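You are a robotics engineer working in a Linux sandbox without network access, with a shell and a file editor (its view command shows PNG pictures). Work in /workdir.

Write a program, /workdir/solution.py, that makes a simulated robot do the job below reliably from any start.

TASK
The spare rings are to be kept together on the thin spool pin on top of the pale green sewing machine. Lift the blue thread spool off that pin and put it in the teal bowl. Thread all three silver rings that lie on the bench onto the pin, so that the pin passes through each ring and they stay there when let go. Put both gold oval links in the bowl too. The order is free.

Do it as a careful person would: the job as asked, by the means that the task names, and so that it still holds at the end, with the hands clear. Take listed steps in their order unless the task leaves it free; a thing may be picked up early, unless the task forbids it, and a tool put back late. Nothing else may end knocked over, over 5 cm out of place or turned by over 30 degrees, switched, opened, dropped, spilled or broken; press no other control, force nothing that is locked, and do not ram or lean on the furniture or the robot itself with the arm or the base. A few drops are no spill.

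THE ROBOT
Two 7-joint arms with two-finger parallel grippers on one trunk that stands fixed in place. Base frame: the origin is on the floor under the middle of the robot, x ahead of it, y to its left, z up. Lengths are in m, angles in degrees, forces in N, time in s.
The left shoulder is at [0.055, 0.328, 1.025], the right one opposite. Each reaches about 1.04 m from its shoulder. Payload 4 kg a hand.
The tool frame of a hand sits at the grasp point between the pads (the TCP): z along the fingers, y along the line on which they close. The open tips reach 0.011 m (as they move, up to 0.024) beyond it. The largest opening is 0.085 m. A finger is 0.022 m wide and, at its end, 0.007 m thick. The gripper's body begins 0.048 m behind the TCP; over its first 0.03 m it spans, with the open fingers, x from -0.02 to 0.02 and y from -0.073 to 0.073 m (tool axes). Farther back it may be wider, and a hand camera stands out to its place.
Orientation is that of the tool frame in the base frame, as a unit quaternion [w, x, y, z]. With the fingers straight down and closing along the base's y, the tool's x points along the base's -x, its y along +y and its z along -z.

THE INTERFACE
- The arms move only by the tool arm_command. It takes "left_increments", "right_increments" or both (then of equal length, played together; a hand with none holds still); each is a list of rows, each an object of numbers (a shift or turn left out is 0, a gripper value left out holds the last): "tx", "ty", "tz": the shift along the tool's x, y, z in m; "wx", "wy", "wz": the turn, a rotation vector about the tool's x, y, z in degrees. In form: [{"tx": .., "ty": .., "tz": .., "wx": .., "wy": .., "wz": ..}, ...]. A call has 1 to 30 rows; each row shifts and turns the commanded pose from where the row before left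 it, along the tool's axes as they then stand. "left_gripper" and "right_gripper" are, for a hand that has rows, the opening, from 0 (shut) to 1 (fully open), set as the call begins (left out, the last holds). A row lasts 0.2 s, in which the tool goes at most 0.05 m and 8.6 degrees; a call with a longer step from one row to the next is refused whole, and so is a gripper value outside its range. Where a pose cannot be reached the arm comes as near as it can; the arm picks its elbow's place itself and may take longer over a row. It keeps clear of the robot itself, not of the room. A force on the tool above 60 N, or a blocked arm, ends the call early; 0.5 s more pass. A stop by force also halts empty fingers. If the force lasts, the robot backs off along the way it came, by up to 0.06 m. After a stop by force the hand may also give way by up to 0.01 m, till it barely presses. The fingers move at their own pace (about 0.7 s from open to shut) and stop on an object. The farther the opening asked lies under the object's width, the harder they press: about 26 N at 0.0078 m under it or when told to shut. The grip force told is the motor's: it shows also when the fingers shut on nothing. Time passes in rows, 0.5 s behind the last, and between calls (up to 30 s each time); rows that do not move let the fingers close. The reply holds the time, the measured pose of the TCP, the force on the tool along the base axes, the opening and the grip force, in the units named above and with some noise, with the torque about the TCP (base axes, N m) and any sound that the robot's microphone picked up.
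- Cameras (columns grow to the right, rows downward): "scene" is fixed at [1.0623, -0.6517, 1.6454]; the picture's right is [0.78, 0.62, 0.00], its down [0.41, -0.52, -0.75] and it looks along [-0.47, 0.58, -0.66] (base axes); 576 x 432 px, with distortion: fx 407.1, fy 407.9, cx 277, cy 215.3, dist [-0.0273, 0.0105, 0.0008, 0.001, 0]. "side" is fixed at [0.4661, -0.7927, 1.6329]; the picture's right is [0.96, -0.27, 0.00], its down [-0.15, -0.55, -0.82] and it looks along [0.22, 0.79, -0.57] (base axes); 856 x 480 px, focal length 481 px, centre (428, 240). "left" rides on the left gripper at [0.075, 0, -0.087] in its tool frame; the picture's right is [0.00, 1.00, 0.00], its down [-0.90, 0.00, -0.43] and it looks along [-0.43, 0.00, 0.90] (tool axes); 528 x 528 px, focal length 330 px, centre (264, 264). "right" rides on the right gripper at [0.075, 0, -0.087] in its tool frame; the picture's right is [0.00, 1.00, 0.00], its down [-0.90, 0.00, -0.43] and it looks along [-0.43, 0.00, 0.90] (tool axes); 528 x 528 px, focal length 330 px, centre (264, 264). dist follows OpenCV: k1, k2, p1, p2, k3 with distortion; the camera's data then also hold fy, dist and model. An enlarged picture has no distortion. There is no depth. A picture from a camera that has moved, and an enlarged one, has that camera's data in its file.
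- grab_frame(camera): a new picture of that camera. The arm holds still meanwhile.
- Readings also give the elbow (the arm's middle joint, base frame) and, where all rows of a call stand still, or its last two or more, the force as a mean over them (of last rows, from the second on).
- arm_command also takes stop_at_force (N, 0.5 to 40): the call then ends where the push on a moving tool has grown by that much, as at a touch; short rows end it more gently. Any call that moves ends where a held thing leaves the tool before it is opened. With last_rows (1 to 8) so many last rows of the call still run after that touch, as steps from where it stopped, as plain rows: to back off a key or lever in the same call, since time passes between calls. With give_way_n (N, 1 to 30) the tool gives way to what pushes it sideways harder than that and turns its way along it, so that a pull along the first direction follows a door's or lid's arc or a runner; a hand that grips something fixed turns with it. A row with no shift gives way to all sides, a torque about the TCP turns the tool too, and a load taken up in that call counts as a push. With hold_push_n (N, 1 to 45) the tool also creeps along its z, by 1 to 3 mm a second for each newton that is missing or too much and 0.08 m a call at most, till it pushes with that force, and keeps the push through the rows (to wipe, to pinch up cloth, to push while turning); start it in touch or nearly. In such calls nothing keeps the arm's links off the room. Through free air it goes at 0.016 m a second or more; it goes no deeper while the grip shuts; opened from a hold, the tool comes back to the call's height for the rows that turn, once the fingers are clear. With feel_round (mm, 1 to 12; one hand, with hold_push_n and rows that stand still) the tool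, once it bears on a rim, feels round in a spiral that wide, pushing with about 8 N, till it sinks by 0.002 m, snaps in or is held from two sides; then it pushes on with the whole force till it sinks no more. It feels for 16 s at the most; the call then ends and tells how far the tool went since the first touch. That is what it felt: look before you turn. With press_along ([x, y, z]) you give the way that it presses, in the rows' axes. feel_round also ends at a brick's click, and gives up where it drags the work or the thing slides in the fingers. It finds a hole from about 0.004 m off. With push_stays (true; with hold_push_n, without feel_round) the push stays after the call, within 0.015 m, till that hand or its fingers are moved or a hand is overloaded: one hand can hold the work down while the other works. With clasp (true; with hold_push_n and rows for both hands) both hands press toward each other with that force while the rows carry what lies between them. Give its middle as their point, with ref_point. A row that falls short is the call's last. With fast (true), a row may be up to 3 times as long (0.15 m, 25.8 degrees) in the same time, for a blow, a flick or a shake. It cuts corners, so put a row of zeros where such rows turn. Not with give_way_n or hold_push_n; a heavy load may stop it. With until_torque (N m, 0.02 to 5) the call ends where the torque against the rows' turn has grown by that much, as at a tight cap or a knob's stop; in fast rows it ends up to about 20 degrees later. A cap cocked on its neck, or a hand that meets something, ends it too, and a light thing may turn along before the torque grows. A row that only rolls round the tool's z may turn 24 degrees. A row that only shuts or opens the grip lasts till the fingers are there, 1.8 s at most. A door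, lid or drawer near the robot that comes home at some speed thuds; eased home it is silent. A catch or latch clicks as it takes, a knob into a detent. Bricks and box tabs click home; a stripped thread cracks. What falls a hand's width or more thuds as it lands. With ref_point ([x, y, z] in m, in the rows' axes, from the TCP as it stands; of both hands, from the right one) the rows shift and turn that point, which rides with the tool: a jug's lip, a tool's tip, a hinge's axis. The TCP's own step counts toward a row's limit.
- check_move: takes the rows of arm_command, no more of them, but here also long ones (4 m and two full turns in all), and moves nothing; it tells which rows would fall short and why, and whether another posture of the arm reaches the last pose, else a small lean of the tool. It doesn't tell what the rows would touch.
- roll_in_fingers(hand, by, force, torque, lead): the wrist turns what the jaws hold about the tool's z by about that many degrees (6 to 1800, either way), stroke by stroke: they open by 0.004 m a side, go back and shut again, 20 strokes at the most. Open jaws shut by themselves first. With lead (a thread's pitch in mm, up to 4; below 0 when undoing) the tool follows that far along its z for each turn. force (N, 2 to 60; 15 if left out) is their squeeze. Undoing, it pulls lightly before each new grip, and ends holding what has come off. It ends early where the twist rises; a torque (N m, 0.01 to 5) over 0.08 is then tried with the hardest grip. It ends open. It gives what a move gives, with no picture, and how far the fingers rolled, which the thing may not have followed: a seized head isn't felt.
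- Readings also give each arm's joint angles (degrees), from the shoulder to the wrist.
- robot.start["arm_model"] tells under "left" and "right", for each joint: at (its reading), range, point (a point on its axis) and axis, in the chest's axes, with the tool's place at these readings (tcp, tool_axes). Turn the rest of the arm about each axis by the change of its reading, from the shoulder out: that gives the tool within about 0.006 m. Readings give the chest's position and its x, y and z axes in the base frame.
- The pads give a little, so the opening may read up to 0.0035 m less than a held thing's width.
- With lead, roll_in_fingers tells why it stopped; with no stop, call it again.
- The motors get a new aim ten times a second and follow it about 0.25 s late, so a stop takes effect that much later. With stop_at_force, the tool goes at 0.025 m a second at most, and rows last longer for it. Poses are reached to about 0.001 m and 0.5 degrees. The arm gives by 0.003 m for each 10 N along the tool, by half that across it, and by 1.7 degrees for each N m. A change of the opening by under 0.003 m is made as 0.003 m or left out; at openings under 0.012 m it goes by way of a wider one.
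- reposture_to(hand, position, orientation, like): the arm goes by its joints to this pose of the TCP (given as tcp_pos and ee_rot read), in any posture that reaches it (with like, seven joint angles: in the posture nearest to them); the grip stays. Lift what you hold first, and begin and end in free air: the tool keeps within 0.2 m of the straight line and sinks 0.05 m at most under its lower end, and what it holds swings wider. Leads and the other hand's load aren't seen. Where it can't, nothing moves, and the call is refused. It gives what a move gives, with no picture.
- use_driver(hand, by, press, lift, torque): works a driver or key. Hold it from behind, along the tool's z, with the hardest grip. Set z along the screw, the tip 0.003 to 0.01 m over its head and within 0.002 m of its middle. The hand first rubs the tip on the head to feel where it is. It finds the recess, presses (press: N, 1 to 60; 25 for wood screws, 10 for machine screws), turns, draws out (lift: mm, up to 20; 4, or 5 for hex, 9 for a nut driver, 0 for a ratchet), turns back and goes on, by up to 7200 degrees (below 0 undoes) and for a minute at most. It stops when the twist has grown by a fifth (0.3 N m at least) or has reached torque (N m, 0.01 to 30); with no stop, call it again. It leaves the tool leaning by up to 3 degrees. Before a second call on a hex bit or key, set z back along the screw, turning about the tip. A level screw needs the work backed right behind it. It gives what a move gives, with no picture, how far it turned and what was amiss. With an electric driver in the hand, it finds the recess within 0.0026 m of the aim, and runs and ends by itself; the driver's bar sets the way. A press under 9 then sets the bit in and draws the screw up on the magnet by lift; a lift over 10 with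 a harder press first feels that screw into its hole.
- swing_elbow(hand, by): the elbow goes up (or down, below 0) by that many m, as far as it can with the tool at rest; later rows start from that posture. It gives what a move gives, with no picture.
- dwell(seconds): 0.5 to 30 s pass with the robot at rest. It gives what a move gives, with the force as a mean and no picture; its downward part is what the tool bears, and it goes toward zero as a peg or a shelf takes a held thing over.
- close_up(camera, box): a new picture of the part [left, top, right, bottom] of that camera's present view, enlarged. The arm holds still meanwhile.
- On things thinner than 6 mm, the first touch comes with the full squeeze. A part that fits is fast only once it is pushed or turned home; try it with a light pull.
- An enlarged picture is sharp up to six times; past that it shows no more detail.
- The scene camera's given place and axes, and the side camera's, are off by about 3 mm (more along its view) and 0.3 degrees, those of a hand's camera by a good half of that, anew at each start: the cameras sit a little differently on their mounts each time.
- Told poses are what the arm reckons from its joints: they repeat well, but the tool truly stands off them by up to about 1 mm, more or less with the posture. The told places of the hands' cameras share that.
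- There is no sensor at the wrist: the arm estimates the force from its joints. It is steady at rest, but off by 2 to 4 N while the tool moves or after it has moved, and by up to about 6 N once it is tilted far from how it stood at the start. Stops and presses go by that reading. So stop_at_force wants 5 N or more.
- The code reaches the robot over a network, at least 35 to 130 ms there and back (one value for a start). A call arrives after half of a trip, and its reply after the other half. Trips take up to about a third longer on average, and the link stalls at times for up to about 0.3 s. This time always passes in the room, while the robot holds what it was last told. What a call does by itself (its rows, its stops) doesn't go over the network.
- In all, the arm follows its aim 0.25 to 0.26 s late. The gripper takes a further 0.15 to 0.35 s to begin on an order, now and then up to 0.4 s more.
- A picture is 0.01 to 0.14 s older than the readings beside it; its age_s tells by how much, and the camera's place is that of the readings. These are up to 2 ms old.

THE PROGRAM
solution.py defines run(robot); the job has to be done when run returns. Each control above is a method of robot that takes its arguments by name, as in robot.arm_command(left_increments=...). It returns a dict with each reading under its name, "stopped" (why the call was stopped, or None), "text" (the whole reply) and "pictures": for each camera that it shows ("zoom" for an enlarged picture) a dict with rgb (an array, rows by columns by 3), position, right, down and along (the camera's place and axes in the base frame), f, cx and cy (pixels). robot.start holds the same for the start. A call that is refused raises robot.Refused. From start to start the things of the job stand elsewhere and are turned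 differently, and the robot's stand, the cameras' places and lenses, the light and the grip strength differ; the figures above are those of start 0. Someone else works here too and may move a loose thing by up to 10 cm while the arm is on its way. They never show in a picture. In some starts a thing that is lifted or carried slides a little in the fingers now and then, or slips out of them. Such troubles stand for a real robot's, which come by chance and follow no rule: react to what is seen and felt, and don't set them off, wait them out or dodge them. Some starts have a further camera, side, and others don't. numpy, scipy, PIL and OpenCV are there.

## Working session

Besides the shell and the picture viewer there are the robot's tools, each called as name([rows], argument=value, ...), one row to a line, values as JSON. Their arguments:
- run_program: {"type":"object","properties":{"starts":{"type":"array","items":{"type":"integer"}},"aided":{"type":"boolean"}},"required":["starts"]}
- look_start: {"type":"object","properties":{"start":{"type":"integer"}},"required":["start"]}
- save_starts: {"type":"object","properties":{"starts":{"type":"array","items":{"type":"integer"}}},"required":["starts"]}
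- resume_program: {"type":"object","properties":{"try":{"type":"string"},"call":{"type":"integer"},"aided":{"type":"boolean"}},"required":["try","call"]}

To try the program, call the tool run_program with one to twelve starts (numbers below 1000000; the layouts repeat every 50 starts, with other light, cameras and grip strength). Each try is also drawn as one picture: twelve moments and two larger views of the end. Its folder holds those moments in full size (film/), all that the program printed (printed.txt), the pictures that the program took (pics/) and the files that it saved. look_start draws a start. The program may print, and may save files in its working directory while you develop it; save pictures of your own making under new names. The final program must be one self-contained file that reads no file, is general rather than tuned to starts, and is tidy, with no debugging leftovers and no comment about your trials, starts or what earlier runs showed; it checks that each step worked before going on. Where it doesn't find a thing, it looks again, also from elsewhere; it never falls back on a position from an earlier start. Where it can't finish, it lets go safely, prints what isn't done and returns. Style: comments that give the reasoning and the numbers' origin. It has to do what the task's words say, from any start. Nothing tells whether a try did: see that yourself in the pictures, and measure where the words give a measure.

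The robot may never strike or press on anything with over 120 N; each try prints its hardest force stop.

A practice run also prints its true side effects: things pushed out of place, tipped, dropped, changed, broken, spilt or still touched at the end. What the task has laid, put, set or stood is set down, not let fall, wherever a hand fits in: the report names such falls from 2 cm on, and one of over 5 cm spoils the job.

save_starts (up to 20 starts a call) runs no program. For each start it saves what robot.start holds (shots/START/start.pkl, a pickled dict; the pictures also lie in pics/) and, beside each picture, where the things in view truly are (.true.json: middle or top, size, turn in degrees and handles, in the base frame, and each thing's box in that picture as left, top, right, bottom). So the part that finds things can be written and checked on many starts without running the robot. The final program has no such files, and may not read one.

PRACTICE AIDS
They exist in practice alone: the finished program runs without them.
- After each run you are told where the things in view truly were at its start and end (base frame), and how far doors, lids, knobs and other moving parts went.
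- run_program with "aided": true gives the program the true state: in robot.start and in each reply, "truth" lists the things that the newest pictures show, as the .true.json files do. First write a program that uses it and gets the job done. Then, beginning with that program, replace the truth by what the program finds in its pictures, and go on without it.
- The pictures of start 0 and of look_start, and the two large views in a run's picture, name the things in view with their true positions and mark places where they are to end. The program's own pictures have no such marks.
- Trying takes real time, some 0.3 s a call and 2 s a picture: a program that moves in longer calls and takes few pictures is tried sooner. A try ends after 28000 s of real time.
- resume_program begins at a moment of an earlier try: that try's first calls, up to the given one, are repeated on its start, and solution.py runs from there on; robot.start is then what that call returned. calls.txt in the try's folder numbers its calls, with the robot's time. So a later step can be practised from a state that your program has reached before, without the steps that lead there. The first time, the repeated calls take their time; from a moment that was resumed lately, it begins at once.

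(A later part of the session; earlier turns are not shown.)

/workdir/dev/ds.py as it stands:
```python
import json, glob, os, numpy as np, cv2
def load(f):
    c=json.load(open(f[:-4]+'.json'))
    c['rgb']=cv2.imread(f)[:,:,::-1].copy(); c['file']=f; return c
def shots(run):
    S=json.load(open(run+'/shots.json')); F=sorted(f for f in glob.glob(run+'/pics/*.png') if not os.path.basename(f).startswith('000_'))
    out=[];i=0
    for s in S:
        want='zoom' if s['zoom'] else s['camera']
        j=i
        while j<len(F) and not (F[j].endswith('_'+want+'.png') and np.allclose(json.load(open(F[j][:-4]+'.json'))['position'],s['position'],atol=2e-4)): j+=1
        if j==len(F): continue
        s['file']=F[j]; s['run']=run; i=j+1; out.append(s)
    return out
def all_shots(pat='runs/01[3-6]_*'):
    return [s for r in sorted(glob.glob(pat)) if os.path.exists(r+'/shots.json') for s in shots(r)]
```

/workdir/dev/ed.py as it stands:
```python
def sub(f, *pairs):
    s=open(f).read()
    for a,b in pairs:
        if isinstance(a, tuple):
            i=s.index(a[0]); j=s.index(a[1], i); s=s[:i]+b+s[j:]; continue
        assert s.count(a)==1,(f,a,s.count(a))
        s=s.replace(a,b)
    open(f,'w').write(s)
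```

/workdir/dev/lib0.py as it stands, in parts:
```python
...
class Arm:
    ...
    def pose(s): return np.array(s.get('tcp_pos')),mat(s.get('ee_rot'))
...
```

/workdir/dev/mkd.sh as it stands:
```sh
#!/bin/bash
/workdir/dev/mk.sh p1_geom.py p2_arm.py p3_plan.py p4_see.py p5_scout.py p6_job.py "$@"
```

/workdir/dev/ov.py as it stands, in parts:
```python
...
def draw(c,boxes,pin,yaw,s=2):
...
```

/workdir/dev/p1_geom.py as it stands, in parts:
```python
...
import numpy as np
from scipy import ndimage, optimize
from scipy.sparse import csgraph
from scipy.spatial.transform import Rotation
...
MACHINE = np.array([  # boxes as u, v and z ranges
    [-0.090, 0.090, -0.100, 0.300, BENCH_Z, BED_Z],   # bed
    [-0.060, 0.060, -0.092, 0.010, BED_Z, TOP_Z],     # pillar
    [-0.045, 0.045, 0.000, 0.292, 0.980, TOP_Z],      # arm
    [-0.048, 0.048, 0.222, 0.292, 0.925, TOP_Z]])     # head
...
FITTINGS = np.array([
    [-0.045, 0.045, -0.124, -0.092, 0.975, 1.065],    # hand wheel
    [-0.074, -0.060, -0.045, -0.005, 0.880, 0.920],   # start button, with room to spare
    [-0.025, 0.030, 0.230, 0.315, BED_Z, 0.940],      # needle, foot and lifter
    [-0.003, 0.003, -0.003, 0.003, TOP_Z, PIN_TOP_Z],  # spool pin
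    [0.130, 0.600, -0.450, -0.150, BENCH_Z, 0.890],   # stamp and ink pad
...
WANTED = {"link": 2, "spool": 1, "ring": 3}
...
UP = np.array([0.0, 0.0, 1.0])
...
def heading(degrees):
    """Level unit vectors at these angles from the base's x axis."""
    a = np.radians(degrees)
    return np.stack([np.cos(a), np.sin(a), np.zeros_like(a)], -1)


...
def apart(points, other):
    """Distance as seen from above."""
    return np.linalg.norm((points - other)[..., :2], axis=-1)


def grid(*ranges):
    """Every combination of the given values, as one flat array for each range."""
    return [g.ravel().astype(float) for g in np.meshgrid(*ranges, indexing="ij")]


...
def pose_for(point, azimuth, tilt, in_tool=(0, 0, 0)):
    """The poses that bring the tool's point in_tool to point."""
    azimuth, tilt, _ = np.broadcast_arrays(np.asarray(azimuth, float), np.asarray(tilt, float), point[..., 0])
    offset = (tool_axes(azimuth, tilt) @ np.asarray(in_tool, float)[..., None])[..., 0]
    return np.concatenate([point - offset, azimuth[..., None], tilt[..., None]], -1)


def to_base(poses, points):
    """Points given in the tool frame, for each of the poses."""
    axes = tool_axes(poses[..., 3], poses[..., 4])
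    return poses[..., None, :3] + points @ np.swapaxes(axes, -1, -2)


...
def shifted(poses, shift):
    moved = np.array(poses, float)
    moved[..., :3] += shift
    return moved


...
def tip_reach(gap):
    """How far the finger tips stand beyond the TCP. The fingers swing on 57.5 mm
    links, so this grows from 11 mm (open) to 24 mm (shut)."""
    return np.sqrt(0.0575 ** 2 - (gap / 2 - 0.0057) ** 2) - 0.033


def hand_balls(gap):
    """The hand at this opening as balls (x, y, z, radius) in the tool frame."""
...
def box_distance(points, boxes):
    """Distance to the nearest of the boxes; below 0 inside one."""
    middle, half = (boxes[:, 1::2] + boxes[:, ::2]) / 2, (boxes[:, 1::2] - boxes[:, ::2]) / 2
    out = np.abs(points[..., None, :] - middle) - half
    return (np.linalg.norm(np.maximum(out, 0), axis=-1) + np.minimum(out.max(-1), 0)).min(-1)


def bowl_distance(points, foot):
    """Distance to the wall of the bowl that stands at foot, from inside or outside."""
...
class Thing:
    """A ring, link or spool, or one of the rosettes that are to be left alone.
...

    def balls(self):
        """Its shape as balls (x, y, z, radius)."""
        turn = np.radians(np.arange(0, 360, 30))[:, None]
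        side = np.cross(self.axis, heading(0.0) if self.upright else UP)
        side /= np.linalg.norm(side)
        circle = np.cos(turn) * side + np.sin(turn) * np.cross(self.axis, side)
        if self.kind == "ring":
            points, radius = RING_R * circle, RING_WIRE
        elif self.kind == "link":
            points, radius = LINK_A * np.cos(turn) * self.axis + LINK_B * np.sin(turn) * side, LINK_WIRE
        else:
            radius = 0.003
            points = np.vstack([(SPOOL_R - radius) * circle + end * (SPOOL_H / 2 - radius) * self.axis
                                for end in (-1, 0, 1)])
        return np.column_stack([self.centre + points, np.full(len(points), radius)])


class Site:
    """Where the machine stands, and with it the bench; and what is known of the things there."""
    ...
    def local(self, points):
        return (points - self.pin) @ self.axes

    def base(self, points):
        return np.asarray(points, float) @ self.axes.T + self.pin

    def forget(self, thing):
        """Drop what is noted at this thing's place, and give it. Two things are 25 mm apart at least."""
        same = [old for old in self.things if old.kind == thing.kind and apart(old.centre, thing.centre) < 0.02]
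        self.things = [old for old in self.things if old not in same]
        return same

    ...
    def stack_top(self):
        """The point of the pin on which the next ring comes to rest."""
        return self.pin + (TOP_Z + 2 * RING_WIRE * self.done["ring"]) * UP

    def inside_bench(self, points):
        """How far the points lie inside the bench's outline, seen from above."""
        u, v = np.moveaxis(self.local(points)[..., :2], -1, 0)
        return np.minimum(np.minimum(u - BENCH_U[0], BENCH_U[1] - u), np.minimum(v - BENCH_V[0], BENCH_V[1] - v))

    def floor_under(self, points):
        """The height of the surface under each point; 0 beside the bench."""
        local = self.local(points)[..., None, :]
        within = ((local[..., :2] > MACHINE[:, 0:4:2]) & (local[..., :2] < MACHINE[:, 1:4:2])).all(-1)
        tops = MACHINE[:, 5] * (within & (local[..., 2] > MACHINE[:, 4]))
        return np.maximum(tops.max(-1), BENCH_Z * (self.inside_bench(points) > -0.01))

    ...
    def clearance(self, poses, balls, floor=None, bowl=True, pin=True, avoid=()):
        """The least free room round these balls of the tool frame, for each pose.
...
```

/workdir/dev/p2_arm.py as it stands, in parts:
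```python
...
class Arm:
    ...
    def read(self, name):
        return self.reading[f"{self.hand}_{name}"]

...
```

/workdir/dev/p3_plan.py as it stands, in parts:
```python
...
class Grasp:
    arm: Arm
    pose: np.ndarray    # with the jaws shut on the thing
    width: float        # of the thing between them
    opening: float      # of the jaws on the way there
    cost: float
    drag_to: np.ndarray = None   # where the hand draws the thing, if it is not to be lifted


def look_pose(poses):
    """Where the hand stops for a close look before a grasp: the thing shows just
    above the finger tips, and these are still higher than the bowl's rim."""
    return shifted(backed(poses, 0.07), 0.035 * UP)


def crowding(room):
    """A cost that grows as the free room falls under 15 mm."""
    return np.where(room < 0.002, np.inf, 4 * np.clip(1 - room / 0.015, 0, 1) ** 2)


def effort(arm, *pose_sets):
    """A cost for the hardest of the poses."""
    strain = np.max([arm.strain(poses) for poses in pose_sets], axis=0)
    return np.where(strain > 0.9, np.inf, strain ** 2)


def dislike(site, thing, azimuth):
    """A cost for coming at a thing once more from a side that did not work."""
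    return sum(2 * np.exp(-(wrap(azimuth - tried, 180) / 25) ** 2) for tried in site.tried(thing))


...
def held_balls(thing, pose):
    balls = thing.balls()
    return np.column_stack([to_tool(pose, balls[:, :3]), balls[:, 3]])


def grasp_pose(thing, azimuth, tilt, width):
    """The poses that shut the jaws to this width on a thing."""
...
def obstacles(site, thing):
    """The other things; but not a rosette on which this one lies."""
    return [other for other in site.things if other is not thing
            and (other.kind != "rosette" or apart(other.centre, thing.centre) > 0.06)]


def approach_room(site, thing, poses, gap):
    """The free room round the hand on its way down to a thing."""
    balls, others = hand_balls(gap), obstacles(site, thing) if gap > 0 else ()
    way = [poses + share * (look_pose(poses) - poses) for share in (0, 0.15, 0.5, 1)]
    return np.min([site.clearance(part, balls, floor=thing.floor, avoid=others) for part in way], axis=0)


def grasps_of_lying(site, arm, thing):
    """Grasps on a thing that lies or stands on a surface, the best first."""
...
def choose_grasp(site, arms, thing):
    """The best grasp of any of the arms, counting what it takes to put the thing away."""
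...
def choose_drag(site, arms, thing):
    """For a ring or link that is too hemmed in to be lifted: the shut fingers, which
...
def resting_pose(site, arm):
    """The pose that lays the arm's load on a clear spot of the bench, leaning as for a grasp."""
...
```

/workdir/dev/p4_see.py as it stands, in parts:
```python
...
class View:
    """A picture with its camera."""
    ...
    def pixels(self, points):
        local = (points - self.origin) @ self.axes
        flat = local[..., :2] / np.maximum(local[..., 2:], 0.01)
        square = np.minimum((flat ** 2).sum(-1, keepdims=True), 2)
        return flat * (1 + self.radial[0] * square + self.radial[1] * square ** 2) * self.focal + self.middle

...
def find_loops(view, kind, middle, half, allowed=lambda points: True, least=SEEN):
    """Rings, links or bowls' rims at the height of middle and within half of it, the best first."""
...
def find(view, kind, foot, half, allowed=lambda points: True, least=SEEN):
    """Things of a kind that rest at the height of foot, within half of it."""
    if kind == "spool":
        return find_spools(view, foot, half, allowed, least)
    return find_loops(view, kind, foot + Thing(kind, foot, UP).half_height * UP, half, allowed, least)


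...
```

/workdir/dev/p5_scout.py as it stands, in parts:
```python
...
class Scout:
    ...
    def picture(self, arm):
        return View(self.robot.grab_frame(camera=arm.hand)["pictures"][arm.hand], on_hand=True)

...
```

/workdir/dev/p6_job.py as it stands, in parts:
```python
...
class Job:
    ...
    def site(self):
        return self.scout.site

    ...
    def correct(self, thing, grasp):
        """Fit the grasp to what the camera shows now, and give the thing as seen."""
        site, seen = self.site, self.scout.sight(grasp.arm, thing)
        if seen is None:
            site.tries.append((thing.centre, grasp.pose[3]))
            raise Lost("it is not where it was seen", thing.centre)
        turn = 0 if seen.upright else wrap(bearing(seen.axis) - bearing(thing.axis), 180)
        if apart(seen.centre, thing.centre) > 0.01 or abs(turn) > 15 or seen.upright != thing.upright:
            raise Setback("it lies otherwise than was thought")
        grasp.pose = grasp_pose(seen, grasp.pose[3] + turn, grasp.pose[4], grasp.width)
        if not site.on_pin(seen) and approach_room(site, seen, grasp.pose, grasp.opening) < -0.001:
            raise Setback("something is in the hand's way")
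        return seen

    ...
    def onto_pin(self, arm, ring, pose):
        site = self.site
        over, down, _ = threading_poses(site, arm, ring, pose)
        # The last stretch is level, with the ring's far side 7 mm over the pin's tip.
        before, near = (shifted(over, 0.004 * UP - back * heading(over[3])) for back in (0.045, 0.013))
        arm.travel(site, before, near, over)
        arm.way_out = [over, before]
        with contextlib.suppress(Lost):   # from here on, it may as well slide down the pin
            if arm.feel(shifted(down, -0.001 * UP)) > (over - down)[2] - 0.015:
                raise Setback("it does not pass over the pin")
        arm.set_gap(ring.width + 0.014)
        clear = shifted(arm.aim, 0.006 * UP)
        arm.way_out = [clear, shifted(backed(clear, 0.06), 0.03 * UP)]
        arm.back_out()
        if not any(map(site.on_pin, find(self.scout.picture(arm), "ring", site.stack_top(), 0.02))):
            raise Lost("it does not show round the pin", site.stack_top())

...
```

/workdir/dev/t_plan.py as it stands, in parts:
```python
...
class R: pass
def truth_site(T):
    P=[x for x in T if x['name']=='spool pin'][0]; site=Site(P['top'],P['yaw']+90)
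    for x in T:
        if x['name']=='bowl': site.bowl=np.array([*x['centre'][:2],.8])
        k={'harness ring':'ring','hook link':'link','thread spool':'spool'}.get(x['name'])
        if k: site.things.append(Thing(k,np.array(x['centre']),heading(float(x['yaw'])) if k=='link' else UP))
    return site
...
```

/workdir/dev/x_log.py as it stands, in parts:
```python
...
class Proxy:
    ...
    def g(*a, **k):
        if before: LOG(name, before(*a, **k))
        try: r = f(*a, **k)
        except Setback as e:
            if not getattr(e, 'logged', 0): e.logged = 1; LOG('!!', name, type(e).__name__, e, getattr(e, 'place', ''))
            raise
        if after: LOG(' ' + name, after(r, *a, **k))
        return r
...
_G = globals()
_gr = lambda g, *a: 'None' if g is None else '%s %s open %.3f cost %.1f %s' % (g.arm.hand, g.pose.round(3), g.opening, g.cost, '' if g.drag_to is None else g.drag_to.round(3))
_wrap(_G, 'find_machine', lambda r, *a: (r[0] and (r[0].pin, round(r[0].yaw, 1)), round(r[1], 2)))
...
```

```bash
cd /workdir; cat > dev/t_stack.py <<'E'
import numpy as np; np.set_printoptions(suppress=True,linewidth=170)
import sys,time,collections; sys.path.insert(0,'dev')
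from ds import *
for p in ('p1_geom','p4_see'): exec(open(f'dev/{p}.py').read())
A=all_shots('runs/02[27]_*')
pins={s['run']:t for s in A for t in s['truth'] if t['name']=='spool pin'}
last=None; crops=[]
for s in A:
    if s['tag']!='onto_pin' or not s['truth']: continue
    v=View(load(s['file']),True); site=Site(pins[s['run']]['top'],pins[s['run']]['yaw']+90)
    T=[t['centre'] for t in s['truth'] if t['name']=='harness ring' and t['centre'][2]>1]
    z=max([t[2] for t in T]+[1.073])
    F=find_loops(v,'ring',site.pin+z*UP,0.02,least=0.2)
    if s['run']!=last: print(); print(s['run'][5:],end=' '); last=s['run']
    print('|',len(T),' '.join('%.2f@%.0f'%(f.score,np.linalg.norm((f.centre-site.pin)[:2])*1000) for f in F[:2]),end=' ')
    if len(T)==3:
        c=v.pixels(site.pin+z*UP).astype(int); im=cv2.imread(s['file'])
        crops.append(cv2.resize(im[max(c[1]-70,0):c[1]+70,c[0]-70:c[0]+70],(280,280),interpolation=cv2.INTER_CUBIC))
crops=crops[:15]
while len(crops)%5: crops.append(crops[0]*0)
cv2.imwrite('/tmp/stack.png',np.vstack([np.hstack(crops[i:i+5]) for i in range(0,len(crops),5)]))
E
python3 dev/t_stack.py
```

```text
Traceback (most recent call last):
  File "/workdir/dev/t_stack.py", line 21, in <module>
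    cv2.imwrite('/tmp/stack.png',np.vstack([np.hstack(crops[i:i+5]) for i in range(0,len(crops),5)]))
                                 ~~~~~~~~~^^^^^^^^^^^^^^^^^^^^^^^^^^^^^^^^^^^^^^^^^^^^^^^^^^^^^^^^^^
ValueError: need at least one array to concatenate
```

View /tmp/stack.png

```text
The path /tmp/stack.png does not exist. Please provide a valid path.
```

```bash
cd /workdir; python3 - <<'E'
import json,collections
S=json.load(open('runs/027_start17/shots.json'))
print([ (s['tag'],len(s['truth'])) for s in S])
E
ls runs/027_start17/pics | wc -l
```

```text
[('g', 13), ('g', 13), ('g', 11), ('g', 13), ('g', 13), ('g', 11), ('g', 12), ('g', 16), ('g', 16), ('g', 12), ('g', 12), ('g', 12), ('g', 14), ('g', 11), ('g', 12), ('g', 13), ('g', 13), ('g', 15), ('g', 16), ('g', 14), ('g', 16), ('g', 16), ('g', 14), ('g', 15), ('g', 16), ('g', 13), ('g', 12), ('g', 12), ('g', 16), ('g', 12), ('g', 12), ('g', 16), ('g', 10), ('g', 11), ('g', 16), ('g', 12), ('g', 16), ('g', 13), ('g', 13), ('g', 13), ('g', 16), ('g', 12), ('g', 16), ('g', 14), ('g', 13), ('g', 16), ('g', 12), ('g', 13), ('g', 14), ('g', 11), ('g', 12), ('g', 12), ('g', 11), ('g', 9), ('g', 11), ('g', 16), ('g', 12), ('g', 9), ('g', 12), ('g', 14), ('g', 11)]
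130
```

```bash
cd /workdir; python3 - <<'E'
s=open('dev/t_stack.py').read()
s=s.replace("""    if s['tag']!='onto_pin' or not s['truth']: continue
""","""    if not s['truth'] or s['run'] not in pins or np.linalg.norm(np.array(s['position'])-pins[s['run']]['top'])>0.27: continue
""").replace("    z=max(","    if not T: continue\n    z=max(")
open('dev/t_stack.py','w').write(s)
E
python3 dev/t_stack.py
```

```text
022_start12 | 1 0.70@12 0.24@24 | 1  | 1  | 2 0.70@9 | 3 0.63@7 | 3  Traceback (most recent call last):
  File "/workdir/dev/t_stack.py", line 19, in <module>
    crops.append(cv2.resize(im[max(c[1]-70,0):c[1]+70,c[0]-70:c[0]+70],(280,280),interpolation=cv2.INTER_CUBIC))
                 ~~~~~~~~~~^^^^^^^^^^^^^^^^^^^^^^^^^^^^^^^^^^^^^^^^^^^^^^^^^^^^^^^^^^^^^^^^^^^^^^^^^^^^^^^^^^^^
cv2.error: OpenCV(4.12.0) /io/opencv/modules/imgproc/src/resize.cpp:4208: error: (-215:Assertion failed) !ssize.empty() in function 'resize'
```

View /tmp/stack.png

```text
The path /tmp/stack.png does not exist. Please provide a valid path.
```

```bash
cd /workdir; sed -i 's/    if not T: continue/    if not T or not v.shows(site.pin+1.08*UP,margin=70): continue/' dev/t_stack.py; python3 dev/t_stack.py
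```

```text
022_start12 | 1 0.70@12 0.24@24 | 2 0.70@9 | 3 0.63@7 
022_start22 | 1 0.71@3 0.27@30 | 2 0.73@2 0.27@29 | 3 0.64@4 0.27@24 | 3 0.68@2 
022_start23 | 1 0.73@2 | 1 0.74@2 | 2 0.70@2 | 2 0.69@2 0.29@25 | 2 0.70@2 0.24@20 | 2 0.69@2 0.24@22 
022_start28 | 1 0.72@2 | 2 0.74@1 | 3 0.70@3 | 3 0.67@3 0.33@19 
022_start4 | 1 0.73@1 | 2 0.70@2 | 3 0.60@2 
022_start9 | 1 0.71@2 | 2 0.72@3 | 3 0.69@3 0.21@29 
027_start15 | 1 0.74@2 | 2 0.72@3 | 3 0.60@3 0.22@23 
027_start16 | 1 0.75@4 0.31@29 | 2 0.71@4 | 3 0.60@2 
027_start17 | 1 0.71@5 0.22@25 | 2 0.66@6 | 3 0.48@5 0.28@25 
027_start18 | 1 0.71@6 0.23@23 | 2 0.67@5 | 3 0.67@3 
027_start19 | 1 0.72@2 | 2 0.68@0 | 3 0.67@1 0.23@25 
027_start20 | 1 0.75@3 0.29@30 | 2 0.68@0 | 3 0.64@3 
027_start21 | 1 0.75@4 | 2 0.64@4 | 3 0.65@3 
027_start24 | 1 0.71@2 | 2 0.72@2 | 3 0.67@4 
027_start25 | 1 0.73@3 0.20@31 | 2 0.66@4 
027_start26 | 1 0.70@4 0.21@23 | 2 0.66@3 | 3 0.58@2 
027_start27 | 1 0.73@2 0.23@32 | 2 0.68@1 0.30@29 | 3 0.60@2 
027_start4 | 1 0.73@1 | 2 0.63@4 0.27@29 | 3 0.62@11 
```

View /tmp/stack.png

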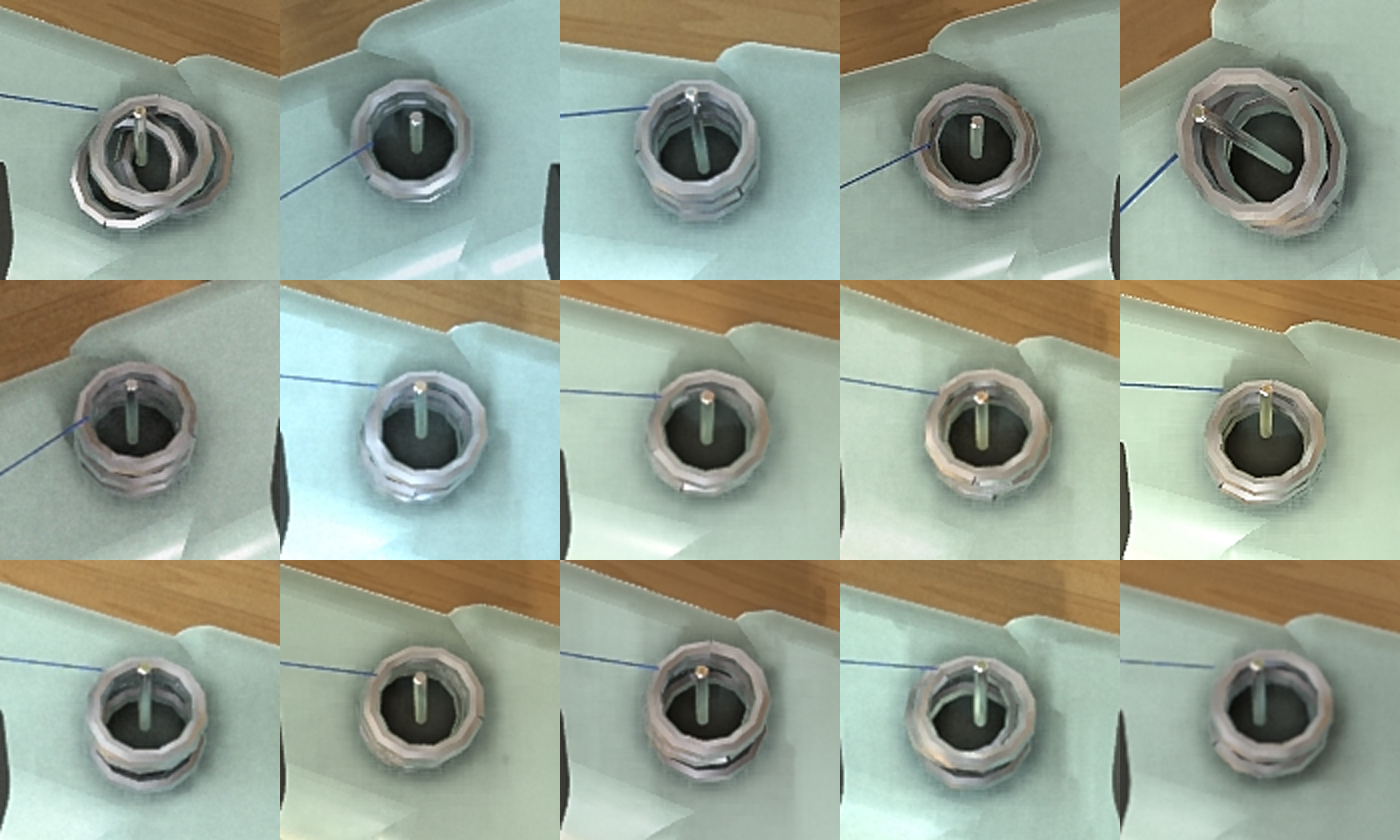

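```bash
cd /workdir; cat dev/t_route.py | head -40; sed -n 1,200p runs/027_start15/calls.txt | cut -c1-150 | sed -n 40,75p; grep -n "ring" runs/027_start25/log.txt | tail -22 | cut -c1-200
```

```text
import sys,json,pickle,time
exec(open('/workdir/dev/t_plan.py').read().split("if __name__")[0])
for s in map(int,sys.argv[1:]):
    r=R(); r.start=pickle.load(open(f'/workdir/shots/{s}/start.pkl','rb'))
    site=truth_site(json.load(open(f'/workdir/shots/{s}/pics/000_scene.true.json'))['things'])
    arms=[Arm(r,'left'),Arm(r,'right')]
    print('start',s,'bowl',site.local(site.bowl)[:2])
    for t in sorted(site.things,key=lambda t:list(WANTED).index(t.kind)):
        t0=time.time(); g=choose_grasp(site,arms,t); t1=time.time()-t0
        if g is None: print(s,t.kind,t.centre,'NONE'); site.forget(t); continue
        a=g.arm; a.aim=a.parking; a.load=None; a.gap=g.opening
        t0=time.time(); n0=len(a.route(site,look_pose(g.pose))); t2=time.time()-t0
        site.forget(t); a.load=held_balls(t,g.pose); a.gap=g.width
        a.aim=shifted(g.pose,(SPOOL_LIFT if t.kind=='spool' else 0.03)*UP)
        if t.kind=='ring':
            over=threading_poses(site,a,t,g.pose)[0]; goal=shifted(over, 0.004 * UP - 0.045 * heading(over[3])); x=''
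        else:
            p,c=bowl_release(site,a,a.load,g.width+LET_GO); goal=beside_bowl(site,a.load,p[3]); x='az %.0f tilt %.0f c %.1f'%(p[3]-site.yaw,p[4],c)
        t0=time.time()
        try: w=[a.aim]+a.route(site,goal)
        except Stuck as e: print(s,t.kind,'STUCK',time.time()-t0); a.load=None; continue
        t3=time.time()-t0
        P=np.vstack([between(p,q,0.005,5) for p,q in zip(w,w[1:])]); L=to_base(P,a.load[:,:3].mean(0)[None])[:,0]
        d=np.linalg.norm(np.diff(L,axis=0),axis=1)
        print(' ',t.kind,a.hand[0],'%.1f %.1f(%d) %.1fs len %.2f haz %.2f'%(t1,t2,n0,t3,d.sum(),site.hazard(L[1:])@d),' '.join('(%d,%d,%d|%d,%d)'%(*(100*site.local(to_base(p,a.load[:,:3].mean(0)[None])[0])).round(),p[3]-site.yaw,p[4]) for p in w),x,flush=True)
        a.load=None
40 107.8 s arm_command
41 107.9 s grab_frame
42 109.7 s arm_command
43 109.8 s grab_frame
44 111.3 s arm_command
45 112.7 s arm_command
46 113.9 s arm_command
47 120.4 s arm_command
48 120.5 s grab_frame
49 123.3 s arm_command
50 125.1 s arm_command
51 126.3 s arm_command
52 128.1 s arm_command
53 128.2 s grab_frame
54 131.6 s arm_command
55 135.6 s reposture_to
56 150.1 s arm_command
57 150.2 s grab_frame
58 152.5 s arm_command
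59 152.5 s grab_frame
60 156.5 s arm_command
61 158.6 s arm_command
62 160.6 s arm_command
63 165.8 s arm_command
64 169.6 s arm_command
65 169.6 s grab_frame
66 173.3 s arm_command
67 175.1 s arm_command
68 176.4 s arm_command
69 178.2 s arm_command
70 178.2 s grab_frame
71 181.7 s arm_command
72 184.9 s reposture_to
73 189.6 s arm_command
74 189.7 s grab_frame
75 191.6 s arm_command
206:[286.7 #120] put_away ring [ 0.745 -0.06   0.803] up 0.87
211:[292.0 #122]  take_in ring [ 1.013 -0.164  0.803] up 0.51 | ring [ 0.745 -0.062  0.803] up 0.87
212:[292.0 #122]  sight ring [ 0.745 -0.062  0.803] up 0.87 err [1.6 2.8 0. ]
215:[293.8 #124]  take_in ring [ 1.013 -0.164  0.803] up 0.51 | ring [ 0.745 -0.063  0.803] up 0.87
216:[293.8 #124]  sight ring [ 0.745 -0.063  0.803] up 0.87 err [1.8 2.1 0. ]
226:[328.2 #131] search ('ring', (array([ 0.8802, -0.0605,  1.118 ]), False))
230:[334.6 #133]  take_in ring [ 1.013 -0.164  0.803] up 0.51
234:[336.5 #135]  take_in ring [ 1.013 -0.164  0.803] up 0.51 | ring [0.798 0.234 0.803] up 0.57
239:[339.9 #137]  take_in ring [ 1.013 -0.164  0.803] up 0.51 | ring [0.797 0.239 0.803] up 0.67
240:[339.9 #137]  search {'link': 2, 'spool': 1, 'ring': 2}
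241:[339.9 #137] put_away ring [0.797 0.239 0.803] up 0.67
248:[349.4 #139] put_away ring [0.797 0.239 0.803] up 0.67
252:[349.4 #139] put_away ring [ 1.013 -0.164  0.803] up 0.51
256:[349.4 #139] put_away ring [ 1.013 -0.164  0.803] up 0.51
268:[358.6 #143]  take_in ring [0.798 0.237 0.803] up 0.69
272:[363.1 #145]  take_in ring [0.798 0.237 0.803] up 0.69
273:[363.1 #145]  inspect {'link': 2, 'spool': 1, 'ring': 2}
277:[373.3 #147] put_away ring [0.798 0.237 0.803] up 0.69
281:[373.3 #147] put_away ring [0.798 0.237 0.803] up 0.69
293:[382.1 #151]  take_in ring [0.798 0.237 0.803] up 0.70
297:[385.9 #153]  take_in ring [0.798 0.237 0.803] up 0.70
298:[385.9 #153]  inspect {'link': 2, 'spool': 1, 'ring': 2}
```

```bash
cd /workdir; cat dev/t_plan.py | head -40; python3 dev/t_route.py 15 25 | cut -c1-220
```

```text
import sys,json,pickle,time
exec(open('/workdir/dev/p1_geom.py').read()+open('/workdir/dev/p2_arm.py').read()+open('/workdir/dev/p3_plan.py').read())
np.set_printoptions(precision=3,suppress=True,linewidth=160)
class R: pass
def truth_site(T):
    P=[x for x in T if x['name']=='spool pin'][0]; site=Site(P['top'],P['yaw']+90)
    for x in T:
        if x['name']=='bowl': site.bowl=np.array([*x['centre'][:2],.8])
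        k={'harness ring':'ring','hook link':'link','thread spool':'spool'}.get(x['name'])
        if k: site.things.append(Thing(k,np.array(x['centre']),heading(float(x['yaw'])) if k=='link' else UP))
    return site
if __name__=='__main__':
  for s in map(int,sys.argv[1:]):
    r=R(); r.start=pickle.load(open(f'/workdir/shots/{s}/start.pkl','rb'))
    site=truth_site(json.load(open(f'/workdir/shots/{s}/pics/000_scene.true.json'))['things'])
    arms=[Arm(r,'left'),Arm(r,'right')]
    for t in sorted(site.things,key=lambda t:t.kind):
        t0=time.time(); g=choose_grasp(site,arms,t)
        if g is None: print(s,t.kind,t.centre,'NONE'); continue
        if t.kind=='ring': o=threading_poses(site,g.arm,to_tool(g.pose,t.centre),to_tool(g.pose,g.pose[:3]+UP)); o='pin tilt %.0f cost %.1f'%(o[0][4],o[2])
        else: L=held_balls(t,g.pose); o=bowl_release(site,g.arm,L,g.width+LET_GO); o='bowl tilt %.0f h %.3f cost %.1f'%(o[0][4],to_base(o[0],L[:,:3]).mean(0)[2]-.807,o[1])
        sk=wrap(g.pose[3]-bearing(t.axis),180) if t.kind=='link' else 0
        print(s,t.kind,site.local(t.centre)[:2],g.arm.hand,'rel az %.0f tilt %.0f skew %.0f'%(g.pose[3]-g.arm.facing(t.centre),g.pose[4],sk),'open %.3f cost %.1f'%(g.opening,g.cost),o,'%.1fs'%(time.time()-t0),flush=True)
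start 15 bowl [-0.268  0.348]
  link l 2.3 0.0(1) 0.4s len 0.23 haz 0.35 (-15,11,83|-69,40) (-22,20,83|66,28) (-31,25,90|66,28) az 67 tilt 15 c 2.4
  link l 3.1 0.0(1) 0.4s len 0.09 haz 0.15 (-30,20,83|-65,36) (-30,20,83|66,28) (-31,25,90|66,28) az 67 tilt 10 c 2.3
  spool l 8.8 0.0(1) 0.8s len 0.59 haz 2.43 (0,0,114|-27,68) (-5,0,117|-27,68) (-13,0,114|-27,68) (-22,10,90|-27,68) (-31,25,90|66,28) az 67 tilt 0 c 3.2
  ring r 0.6 0.0(1) 0.5s len 0.52 haz 1.79 (-28,-21,83|-27,48) (-22,-10,83|15,50) (-13,0,112|15,50) (-4,-1,112|15,50) 
  ring r 0.2 0.0(1) 0.4s len 0.54 haz 1.82 (-5,-25,83|-1,48) (-13,-20,83|15,50) (-13,-10,88|15,50) (-13,0,112|15,50) (-4,-1,112|15,50) 
  ring r 0.4 0.0(1) 0.3s len 0.45 haz 1.74 (-18,-19,83|3,48) (-13,-10,88|15,50) (-13,0,112|15,50) (-4,-1,112|15,50) 
start 25 bowl [-0.206  0.291]
  link l 3.3 0.0(1) 0.4s len 0.17 haz 0.20 (-34,8,83|-65,40) (-31,10,83|-65,40) (-31,10,83|52,28) (-27,21,90|52,28) az 52 tilt 15 c 1.4
  link l 3.4 0.0(1) 0.4s len 0.12 haz 0.14 (-21,13,83|-30,40) (-21,13,83|52,28) (-27,21,90|52,28) az 52 tilt 15 c 1.4
  spool l 5.8 0.0(1) 0.9s len 0.56 haz 2.34 (0,0,114|-23,72) (-5,0,117|-23,72) (-13,0,114|-23,72) (-22,10,90|-23,72) (-29,23,90|37,28) az 37 tilt 5 c 2.3
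  ring r 0.7 0.0(1) 0.9s len 0.38 haz 1.64 (-20,-2,83|21,52) (-20,-2,83|17,58) (-13,0,112|17,58) (-4,-1,112|17,58) 
  ring r 0.5 0.0(1) 0.6s len 0.45 haz 1.76 (-10,-14,83|20,52) (-15,-14,83|17,58) (-13,0,112|17,58) (-4,-1,112|17,58) 
  ring r 0.8 0.0(1) 0.9s len 0.48 haz 1.75 (-33,-1,83|6,52) (-24,-1,83|17,58) (-13,0,112|17,58) (-4,-1,112|17,58) 
```

```bash
cd /workdir; python3 - <<'E'
import sys; sys.path.insert(0,'dev')
from ed import sub
sub('dev/p6_job.py',("""        if not any(map(site.on_pin, find(self.scout.picture(arm), "ring", site.stack_top(), 0.02))):
""","""        # A stack is dark inside, so its top ring scores less than a lone one; nothing else up there gets over 0.35.
        if not any(map(site.on_pin, find(self.scout.picture(arm), "ring", site.stack_top(), 0.02, least=0.4))):
"""))
E
cat > dev/t_cover.py <<'E'
import sys,json,pickle,time
exec(open('/workdir/dev/t_plan.py').read().split("if __name__")[0])
s=int(sys.argv[1]); kind=sys.argv[2] if len(sys.argv)>2 else 'ring'
r=R(); r.start=pickle.load(open(f'/workdir/shots/{s}/start.pkl','rb'))
site=truth_site(json.load(open(f'/workdir/shots/{s}/pics/000_scene.true.json'))['things'])
arms=[Arm(r,'left'),Arm(r,'right')]
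print('start',s,'pin',site.pin,'bowl',site.local(site.bowl)[:2])
rng=np.random.default_rng(0)
for u in np.arange(0.2,-0.37,-0.025):
    line=''
    for v in np.arange(0.39,-0.45,-0.025):
        c=site.base([u,v,0.803]); ax=UP if kind=='ring' else heading(rng.uniform(0,180))
        t=Thing(kind,c,ax); t.centre[2]=0.8+t.half_height; b=t.balls()
        if (box_distance(site.local(b[:,:3]),np.vstack([MACHINE,FITTINGS]))<b[:,3]).any(): line+='#'; continue
        if (bowl_distance(b[:,:3],site.bowl)<b[:,3]).any() or apart(c,site.bowl)<0.04: line+='O'; continue
        site.things=[t]
        G=[g for a in arms for g in grasps_of_lying(site,a,t)[:1]]
        cost=min([g.cost for g in G],default=np.inf)
        if cost<3: line+='.'; continue
        d=choose_drag(site,arms,t) if kind!='spool' else None
        line+='d' if d else (',' if np.isfinite(cost) else 'X')
    print('%6.3f'%u,line,flush=True)
E
(timeout 560 python3 dev/t_cover.py 25 > /tmp/c25.txt &  timeout 560 python3 dev/t_cover.py 15 > /tmp/c15.txt; wait); cat /tmp/c25.txt /tmp/c15.txt
```

```text
start 25 pin [ 0.935 -0.05   0.   ] bowl [-0.206  0.291]
 0.200 XXXXXXXXXXXXXXXXXXXXX#############
 0.175 XXXXXXXXXXXXXXXXXXXXX#############
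 0.150 XXXXXXXXXXXXXXXXXXXXX#############
 0.125 .XXXXXXXXXXXXXXXXXXXX#############
 0.100 ..X##################X............
 0.075 ..X##################X............
 0.050 ..X##################,............
 0.025 ..,##################,............
 0.000 ...##################.............
-0.025 ...##################.............
-0.050 ...##################.............
-0.075 ...##################.............
-0.100 ..d##################.............
-0.125 ..,XXXd...........................
-0.150 ..XXOXX...........................
-0.175 .dXOOOX...........................
-0.200 ..OOOOO...........................
-0.225 ..OOOOO...........................
-0.250 ...OOO............................
-0.275 ..................................
-0.300 ..................................
-0.325 ..................................
-0.350 ..................................
start 15 pin [ 0.885 -0.1    0.   ] bowl [-0.268  0.348]
 0.200 XXXXXXXXXXXXXXXXXXXXX#############
 0.175 ..XXXXXXXXXXXXXXXXXXX#############
 0.150 ..,XXXXXXXXXXXXXXXXXX#############
 0.125 ..XXXXXXXXXXXXXXXXXXX#############
 0.100 ..X##################,............
 0.075 ..X##################d............
 0.050 ..,##################d............
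 0.025 ...##################.............
 0.000 ...##################.............
-0.025 ...##################.............
-0.050 ...##################.............
-0.075 ...##################.............
-0.100 ...##################.............
-0.125 ..................................
-0.150 ..................................
-0.175 .dd...............................
-0.200 XXXX..............................
-0.225 XOOO..............................
-0.250 OOOO..............................
-0.275 OOOO..............................
-0.300 OOOO..............................
-0.325 ..................................
-0.350 ..................................
```

```bash
cd /workdir; grep -n "least=0.4" dev/p6_job.py; grep -n "def choose_drag" -A28 dev/p3_plan.py | head -40; grep -n "drag" dev/p6_job.py
```

```text
215:        if not any(map(site.on_pin, find(self.scout.picture(arm), "ring", site.stack_top(), 0.02, least=0.4))):
195:def choose_drag(site, arms, thing):
196-    """For a ring or link that is too hemmed in to be lifted: the shut fingers, which
197-    need less room, reach into its hole and draw it out into the open."""
198-    options = []
199-    for arm in arms:
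200-        azimuth, tilt = grid(arm.facing(thing.centre) + np.arange(-120, 121, 15), (16, 24, 32, 44))
201-        poses = grasp_pose(thing, azimuth, tilt, 0)
202-        cost = (effort(arm, poses, look_pose(poses)) + crowding(approach_room(site, thing, poses, 0))
203-                + ((azimuth - arm.facing(thing.centre)) / 100) ** 2 + dislike(site, thing, azimuth))
204-        if thing.kind == "link":   # the two tips side by side fit best along its length
205-            cost += np.cos(np.radians(azimuth - bearing(thing.axis))) ** 2
206-        options.append(Grasp(arm, poses[np.argmin(cost)], 0, 0, cost.min()))
207-    drag = min(options, key=lambda option: option.cost)
208-    direction, distance = grid(np.arange(0, 360, 15), (0.05, 0.08, 0.11, 0.14))
209-    shift = distance[:, None] * heading(direction)
210-    way = drag.pose + np.linspace(0, 1, 9)[:, None, None] * np.pad(shift, ((0, 0), (0, 2)))
211-    balls = np.vstack([hand_balls(0), held_balls(thing, drag.pose)])
212-    room = site.clearance(way, balls, floor=thing.floor, avoid=obstacles(site, thing))
213-    beyond = thing.centre + shift + 0.025 * heading(direction)   # it is not to go over an edge
214-    free = ((room.min(0) >= min(room[0, 0], 0.006) - 0.001) & (site.inside_bench(thing.centre + shift) > 0.04)
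215-            & (np.abs(site.floor_under(beyond) - thing.floor) < 0.001))
216-    # The farther it ends from everything, up to a hand's width, the more ways there are to lift it.
217-    space = site.clearance(pose_for(thing.centre + shift + 0.03 * UP, 0, 0), np.zeros((1, 4)), floor=thing.floor)
218-    cost = np.where(free, effort(drag.arm, *way) + distance / 0.1 + np.clip(0.09 - space, 0, 1) / 0.012, np.inf)
219-    drag.drag_to = way[-1, np.argmin(cost)]
220-    return drag if np.isfinite(drag.cost + cost.min()) else None
221-
222-
223-def resting_pose(site, arm):
91:            grasp = choose_drag(site, self.arms, thing) or grasp
96:        if grasp.drag_to is not None:
97:            self.drag(thing, grasp)
119:        if grasp.drag_to is None:
140:    def drag(self, thing, drag):
141:        site, arm = self.site, drag.arm
143:        arm.feel(shifted(drag.pose, (drag.drag_to - drag.pose)[:3] * [1, 1, 0] - 0.001 * UP), force=15)
144:        thing.centre = thing.centre + (arm.aim - drag.pose)[:3] * [1, 1, 0]
```

```bash
cd /workdir; mkdir -p dev/old/w7; cp dev/p?_*.py dev/old/w7/; python3 - <<'E'
import sys; sys.path.insert(0,'dev')
from ed import sub
sub('dev/p1_geom.py',("""    def balls(self):
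        \"\"\"Its shape as balls (x, y, z, radius).\"\"\"
        turn = np.radians(np.arange(0, 360, 30))[:, None]
""","""    def balls(self, step=30):
        \"\"\"Its shape as balls (x, y, z, radius), so many degrees apart.\"\"\"
        turn = np.radians(np.arange(0, 360, step))[:, None]
"""))
sub('dev/p3_plan.py',
("""    drag_to: np.ndarray = None   # where the hand draws the thing, if it is not to be lifted
""","""    draw: np.ndarray = None   # the shift by which the hand draws the thing, if it is not to be lifted
"""),
(("def choose_drag(","def resting_pose("),'''def way_into_open(site, arm, thing, pose):
    """The shift by which the fingers, from this pose in a thing's hole, best draw it along the surface, or None."""
    direction, distance = grid(np.arange(0, 360, 10), (0.05, 0.08, 0.11, 0.14))
    shift = distance[:, None] * heading(direction)
    way = pose + np.linspace(0, 1, 9)[:, None, None] * np.pad(shift, ((0, 0), (0, 2)))
    beyond = thing.centre + shift + 0.025 * heading(direction)   # it is not to go over an edge
    free = (site.inside_bench(thing.centre + shift) > 0.04) & (np.abs(site.floor_under(beyond) - thing.floor) < 0.001)
    # The hand is to come no nearer to anything than it is; the thing may brush along, as it has play round the tips.
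    for balls, play in ((hand_balls(0), 0.001), (held_balls(thing, pose), 0.005)):
        room = site.clearance(way, balls, floor=thing.floor, avoid=obstacles(site, thing))
        free &= room.min(0) >= min(room[0, 0], 0.006) - play
    # The farther it ends from everything, up to a hand's width, the more ways there are to lift it.
    space = site.clearance(pose_for(thing.centre + shift + 0.03 * UP, 0, 0), np.zeros((1, 4)), floor=thing.floor)
    cost = np.where(free, effort(arm, *way) + distance / 0.1 + np.clip(0.09 - space, 0, 1) / 0.012, np.inf)
    return shift[np.argmin(cost)] if np.isfinite(cost.min()) else None


def choose_drag(site, arms, thing):
    """For a ring or link that is too hemmed in to be lifted: the shut fingers, which
    need less room, reach into its hole and draw it out into the open."""
    x, y = grid(np.linspace(-0.011, 0.011, 9), (-0.007, 0, 0.007))
    tips = np.vstack([np.column_stack([x, y, np.full(len(x), tip_reach(0) - back)]) for back in (0, 0.004, 0.008)])
    wire, drags = thing.balls(10), []
    for arm in arms:
        facing = arm.facing(thing.centre)
        azimuth, tilt, ahead, aside = grid(facing + np.arange(-130, 131, 10), np.arange(12, 61, 8),
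                                           (-0.012, -0.007, -0.002, 0.003, 0.008), (-0.005, 0, 0.005))
        poses = shifted(grasp_pose(thing, azimuth, tilt, 0),
                        ahead[:, None] * heading(azimuth) + aside[:, None] * heading(azimuth + 90))
        play = spatial.KDTree(wire[:, :3]).query(to_base(poses, tips))[0].min(1) - wire[0, 3]
        cost = (effort(arm, poses, look_pose(poses)) + crowding(3 * play) + ((azimuth - facing) / 100) ** 2
                + dislike(site, thing, azimuth))
        poses, cost = poses[np.isfinite(cost)], cost[np.isfinite(cost)]
        cost += crowding(approach_room(site, thing, poses, 0))
        drags += [Grasp(arm, pose, 0, 0, c) for pose, c in zip(poses, cost) if np.isfinite(c)]
    for drag in sorted(drags, key=lambda drag: drag.cost)[:20]:
        drag.draw = way_into_open(site, drag.arm, thing, drag.pose)
        if drag.draw is not None:
            return drag
    return None


'''))
sub('dev/p1_geom.py',("from scipy import ndimage, optimize\n","from scipy import ndimage, optimize, spatial\n"))
sub('dev/p6_job.py',
("        if grasp.drag_to is not None:\n","        if grasp.draw is not None:\n"),
("        if grasp.drag_to is None:\n","        if grasp.draw is None:\n"),
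("""        grasp.pose = grasp_pose(seen, grasp.pose[3] + turn, grasp.pose[4], grasp.width)
""","""        grasp.pose += (grasp_pose(seen, grasp.pose[3] + turn, grasp.pose[4], grasp.width)
                       - grasp_pose(thing, *grasp.pose[3:], grasp.width))
"""),
("shifted(drag.pose, (drag.drag_to - drag.pose)[:3] * [1, 1, 0] - 0.001 * UP)","shifted(drag.pose, drag.draw - 0.001 * UP)"))
sub('dev/x_log.py',("'' if g.drag_to is None else g.drag_to.round(3)","'' if g.draw is None else g.draw.round(3)"))
E
sed -i 's/np.arange(0.2,-0.37,-0.025)/np.arange(0.1,-0.33,-0.0125)/; s/np.arange(0.39,-0.45,-0.025)/np.arange(0.39,0.15,-0.0125)/' dev/t_cover.py
(timeout 560 python3 dev/t_cover.py 25 > /tmp/c25.txt &  timeout 560 python3 dev/t_cover.py 15 > /tmp/c15.txt; wait); paste /tmp/c25.txt /tmp/c15.txt
```

```text
start 25 pin [ 0.935 -0.05   0.   ] bowl [-0.206  0.291]	start 15 pin [ 0.885 -0.1    0.   ] bowl [-0.268  0.348]
 0.100 ...dXX##############	 0.100 ....dd##############
 0.088 ...dXX##############	 0.088 ....dd##############
 0.075 ...ddX##############	 0.075 ....dd##############
 0.063 ....dX##############	 0.063 ....dd##############
 0.050 ....dd##############	 0.050 ....dd##############
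 0.038 ....dd##############	 0.038 ....dd##############
 0.025 ....dd##############	 0.025 .....d##############
 0.013 .....d##############	 0.013 .....d##############
 0.000 .....d##############	 0.000 .....d##############
-0.012 .....d##############	-0.012 .....d##############
-0.025 .....d##############	-0.025 .....d##############
-0.037 .....d##############	-0.037 .....d##############
-0.050 .....d##############	-0.050 .....d##############
-0.062 .....d##############	-0.062 .....d##############
-0.075 .....d##############	-0.075 ......##############
-0.087 ....dd##############	-0.087 ......##############
-0.100 ....dd##############	-0.100 ......##############
-0.112 ....dddXX,Xddddd....	-0.112 ....................
-0.125 ...dd,XXXXXddd......	-0.125 ....................
-0.137 ...dddXXXXddd.......	-0.137 ....................
-0.150 ...ddXXXOXXddd......	-0.150 ....................
-0.162 ...ddXOOOOOddd......	-0.162 ....................
-0.175 ..dddOOOOOOOdd......	-0.175 .ddddd..............
-0.187 ...dOOOOOOOOOd......	-0.187 ddXXddd.............
-0.200 ...dOOOOOOOOO.......	-0.200 dXXXdddd............
-0.212 ....OOOOOOOOO.......	-0.212 dXXOOddd............
-0.225 ....OOOOOOOOO.......	-0.225 XOOOOOOd............
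-0.237 .....OOOOOOO........	-0.237 OOOOOOOO............
-0.250 ......OOOOO.........	-0.250 OOOOOOOO............
-0.262 ........O...........	-0.262 OOOOOOOO............
-0.275 ....................	-0.275 OOOOOOOO............
-0.287 ....................	-0.287 OOOOOOOO............
-0.300 ....................	-0.300 OOOOOOOO............
-0.312 ....................	-0.312 .OOOOOO.............
-0.325 ....................	-0.325 ....................
```

```bash
cd /workdir; cat > dev/t_need.py <<'E'
import sys,json,pickle,time
exec(open('/workdir/dev/t_plan.py').read().split("if __name__")[0])
for s in range(int(sys.argv[1]),50,2):
    r=R(); r.start=pickle.load(open(f'/workdir/shots/{s}/start.pkl','rb'))
    site=truth_site(json.load(open(f'/workdir/shots/{s}/pics/000_scene.true.json'))['things'])
    arms=[Arm(r,'left'),Arm(r,'right')]
    for t in sorted(site.things,key=lambda t:list(WANTED).index(t.kind)):
        if t.kind!='spool':
            g=choose_grasp(site,arms,t)
            if g is None or g.cost>4:
                t0=time.time(); d=choose_drag(site,arms,t)
                print(s,t.kind,site.local(t.centre)[:2],'bowl',site.local(site.bowl)[:2],g and round(g.cost,1),d and (d.arm.hand,d.pose,round(d.cost,1),d.draw),'%.1fs'%(time.time()-t0),flush=True)
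        site.forget(t)
E
(timeout 560 python3 dev/t_need.py 0 > /tmp/n0.txt &  timeout 560 python3 dev/t_need.py 1 > /tmp/n1.txt; wait); cat /tmp/n0.txt /tmp/n1.txt | sort -n
```

```text
8 link [-0.142  0.331] bowl [-0.274  0.263] 4.5 ('left', array([  0.737,   0.282,   0.826, -14.103,  36.   ]), np.float64(1.1), array([-0.032,  0.038,  0.   ])) 0.6s
11 link [-0.211  0.129] bowl [-0.22   0.247] 5.7 ('right', array([ 0.722,  0.12 ,  0.825, 74.649, 44.   ]), np.float64(0.7), array([-0.038, -0.032,  0.   ])) 0.5s
14 link [-0.219  0.196] bowl [-0.277  0.301] 8.4 ('right', array([ 0.714,  0.187,  0.825, 78.717, 44.   ]), np.float64(0.9), array([-0.025, -0.043,  0.   ])) 0.6s
23 link [-0.12  -0.046] bowl [-0.221  0.257] 8.9 ('left', array([ 0.639,  0.43 ,  0.825, 60.462, 44.   ]), np.float64(0.8), array([-0.079, -0.014,  0.   ])) 0.6s
28 link [-0.121  0.209] bowl [-0.165  0.317] None ('left', array([ 0.424,  0.714,  0.825, 66.882, 44.   ]), np.float64(1.3), array([ 0.019, -0.108,  0.   ])) 0.5s
41 link [-0.119 -0.123] bowl [-0.333  0.351] 4.3 ('left', array([  0.757,  -0.121,   0.825, -12.682,  44.   ]), np.float64(0.6), array([-0.038, -0.032,  0.   ])) 0.5s
44 link [-0.255  0.054] bowl [-0.279  0.18 ] 5.5 ('right', array([ 0.625, -0.004,  0.825, 60.364, 44.   ]), np.float64(0.6), array([-0.043, -0.025,  0.   ])) 0.7s
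```

```bash
cd /workdir; dev/mkd.sh x_log.py && echo built; grep -c "" solution.py
```

```text
built
1537
```

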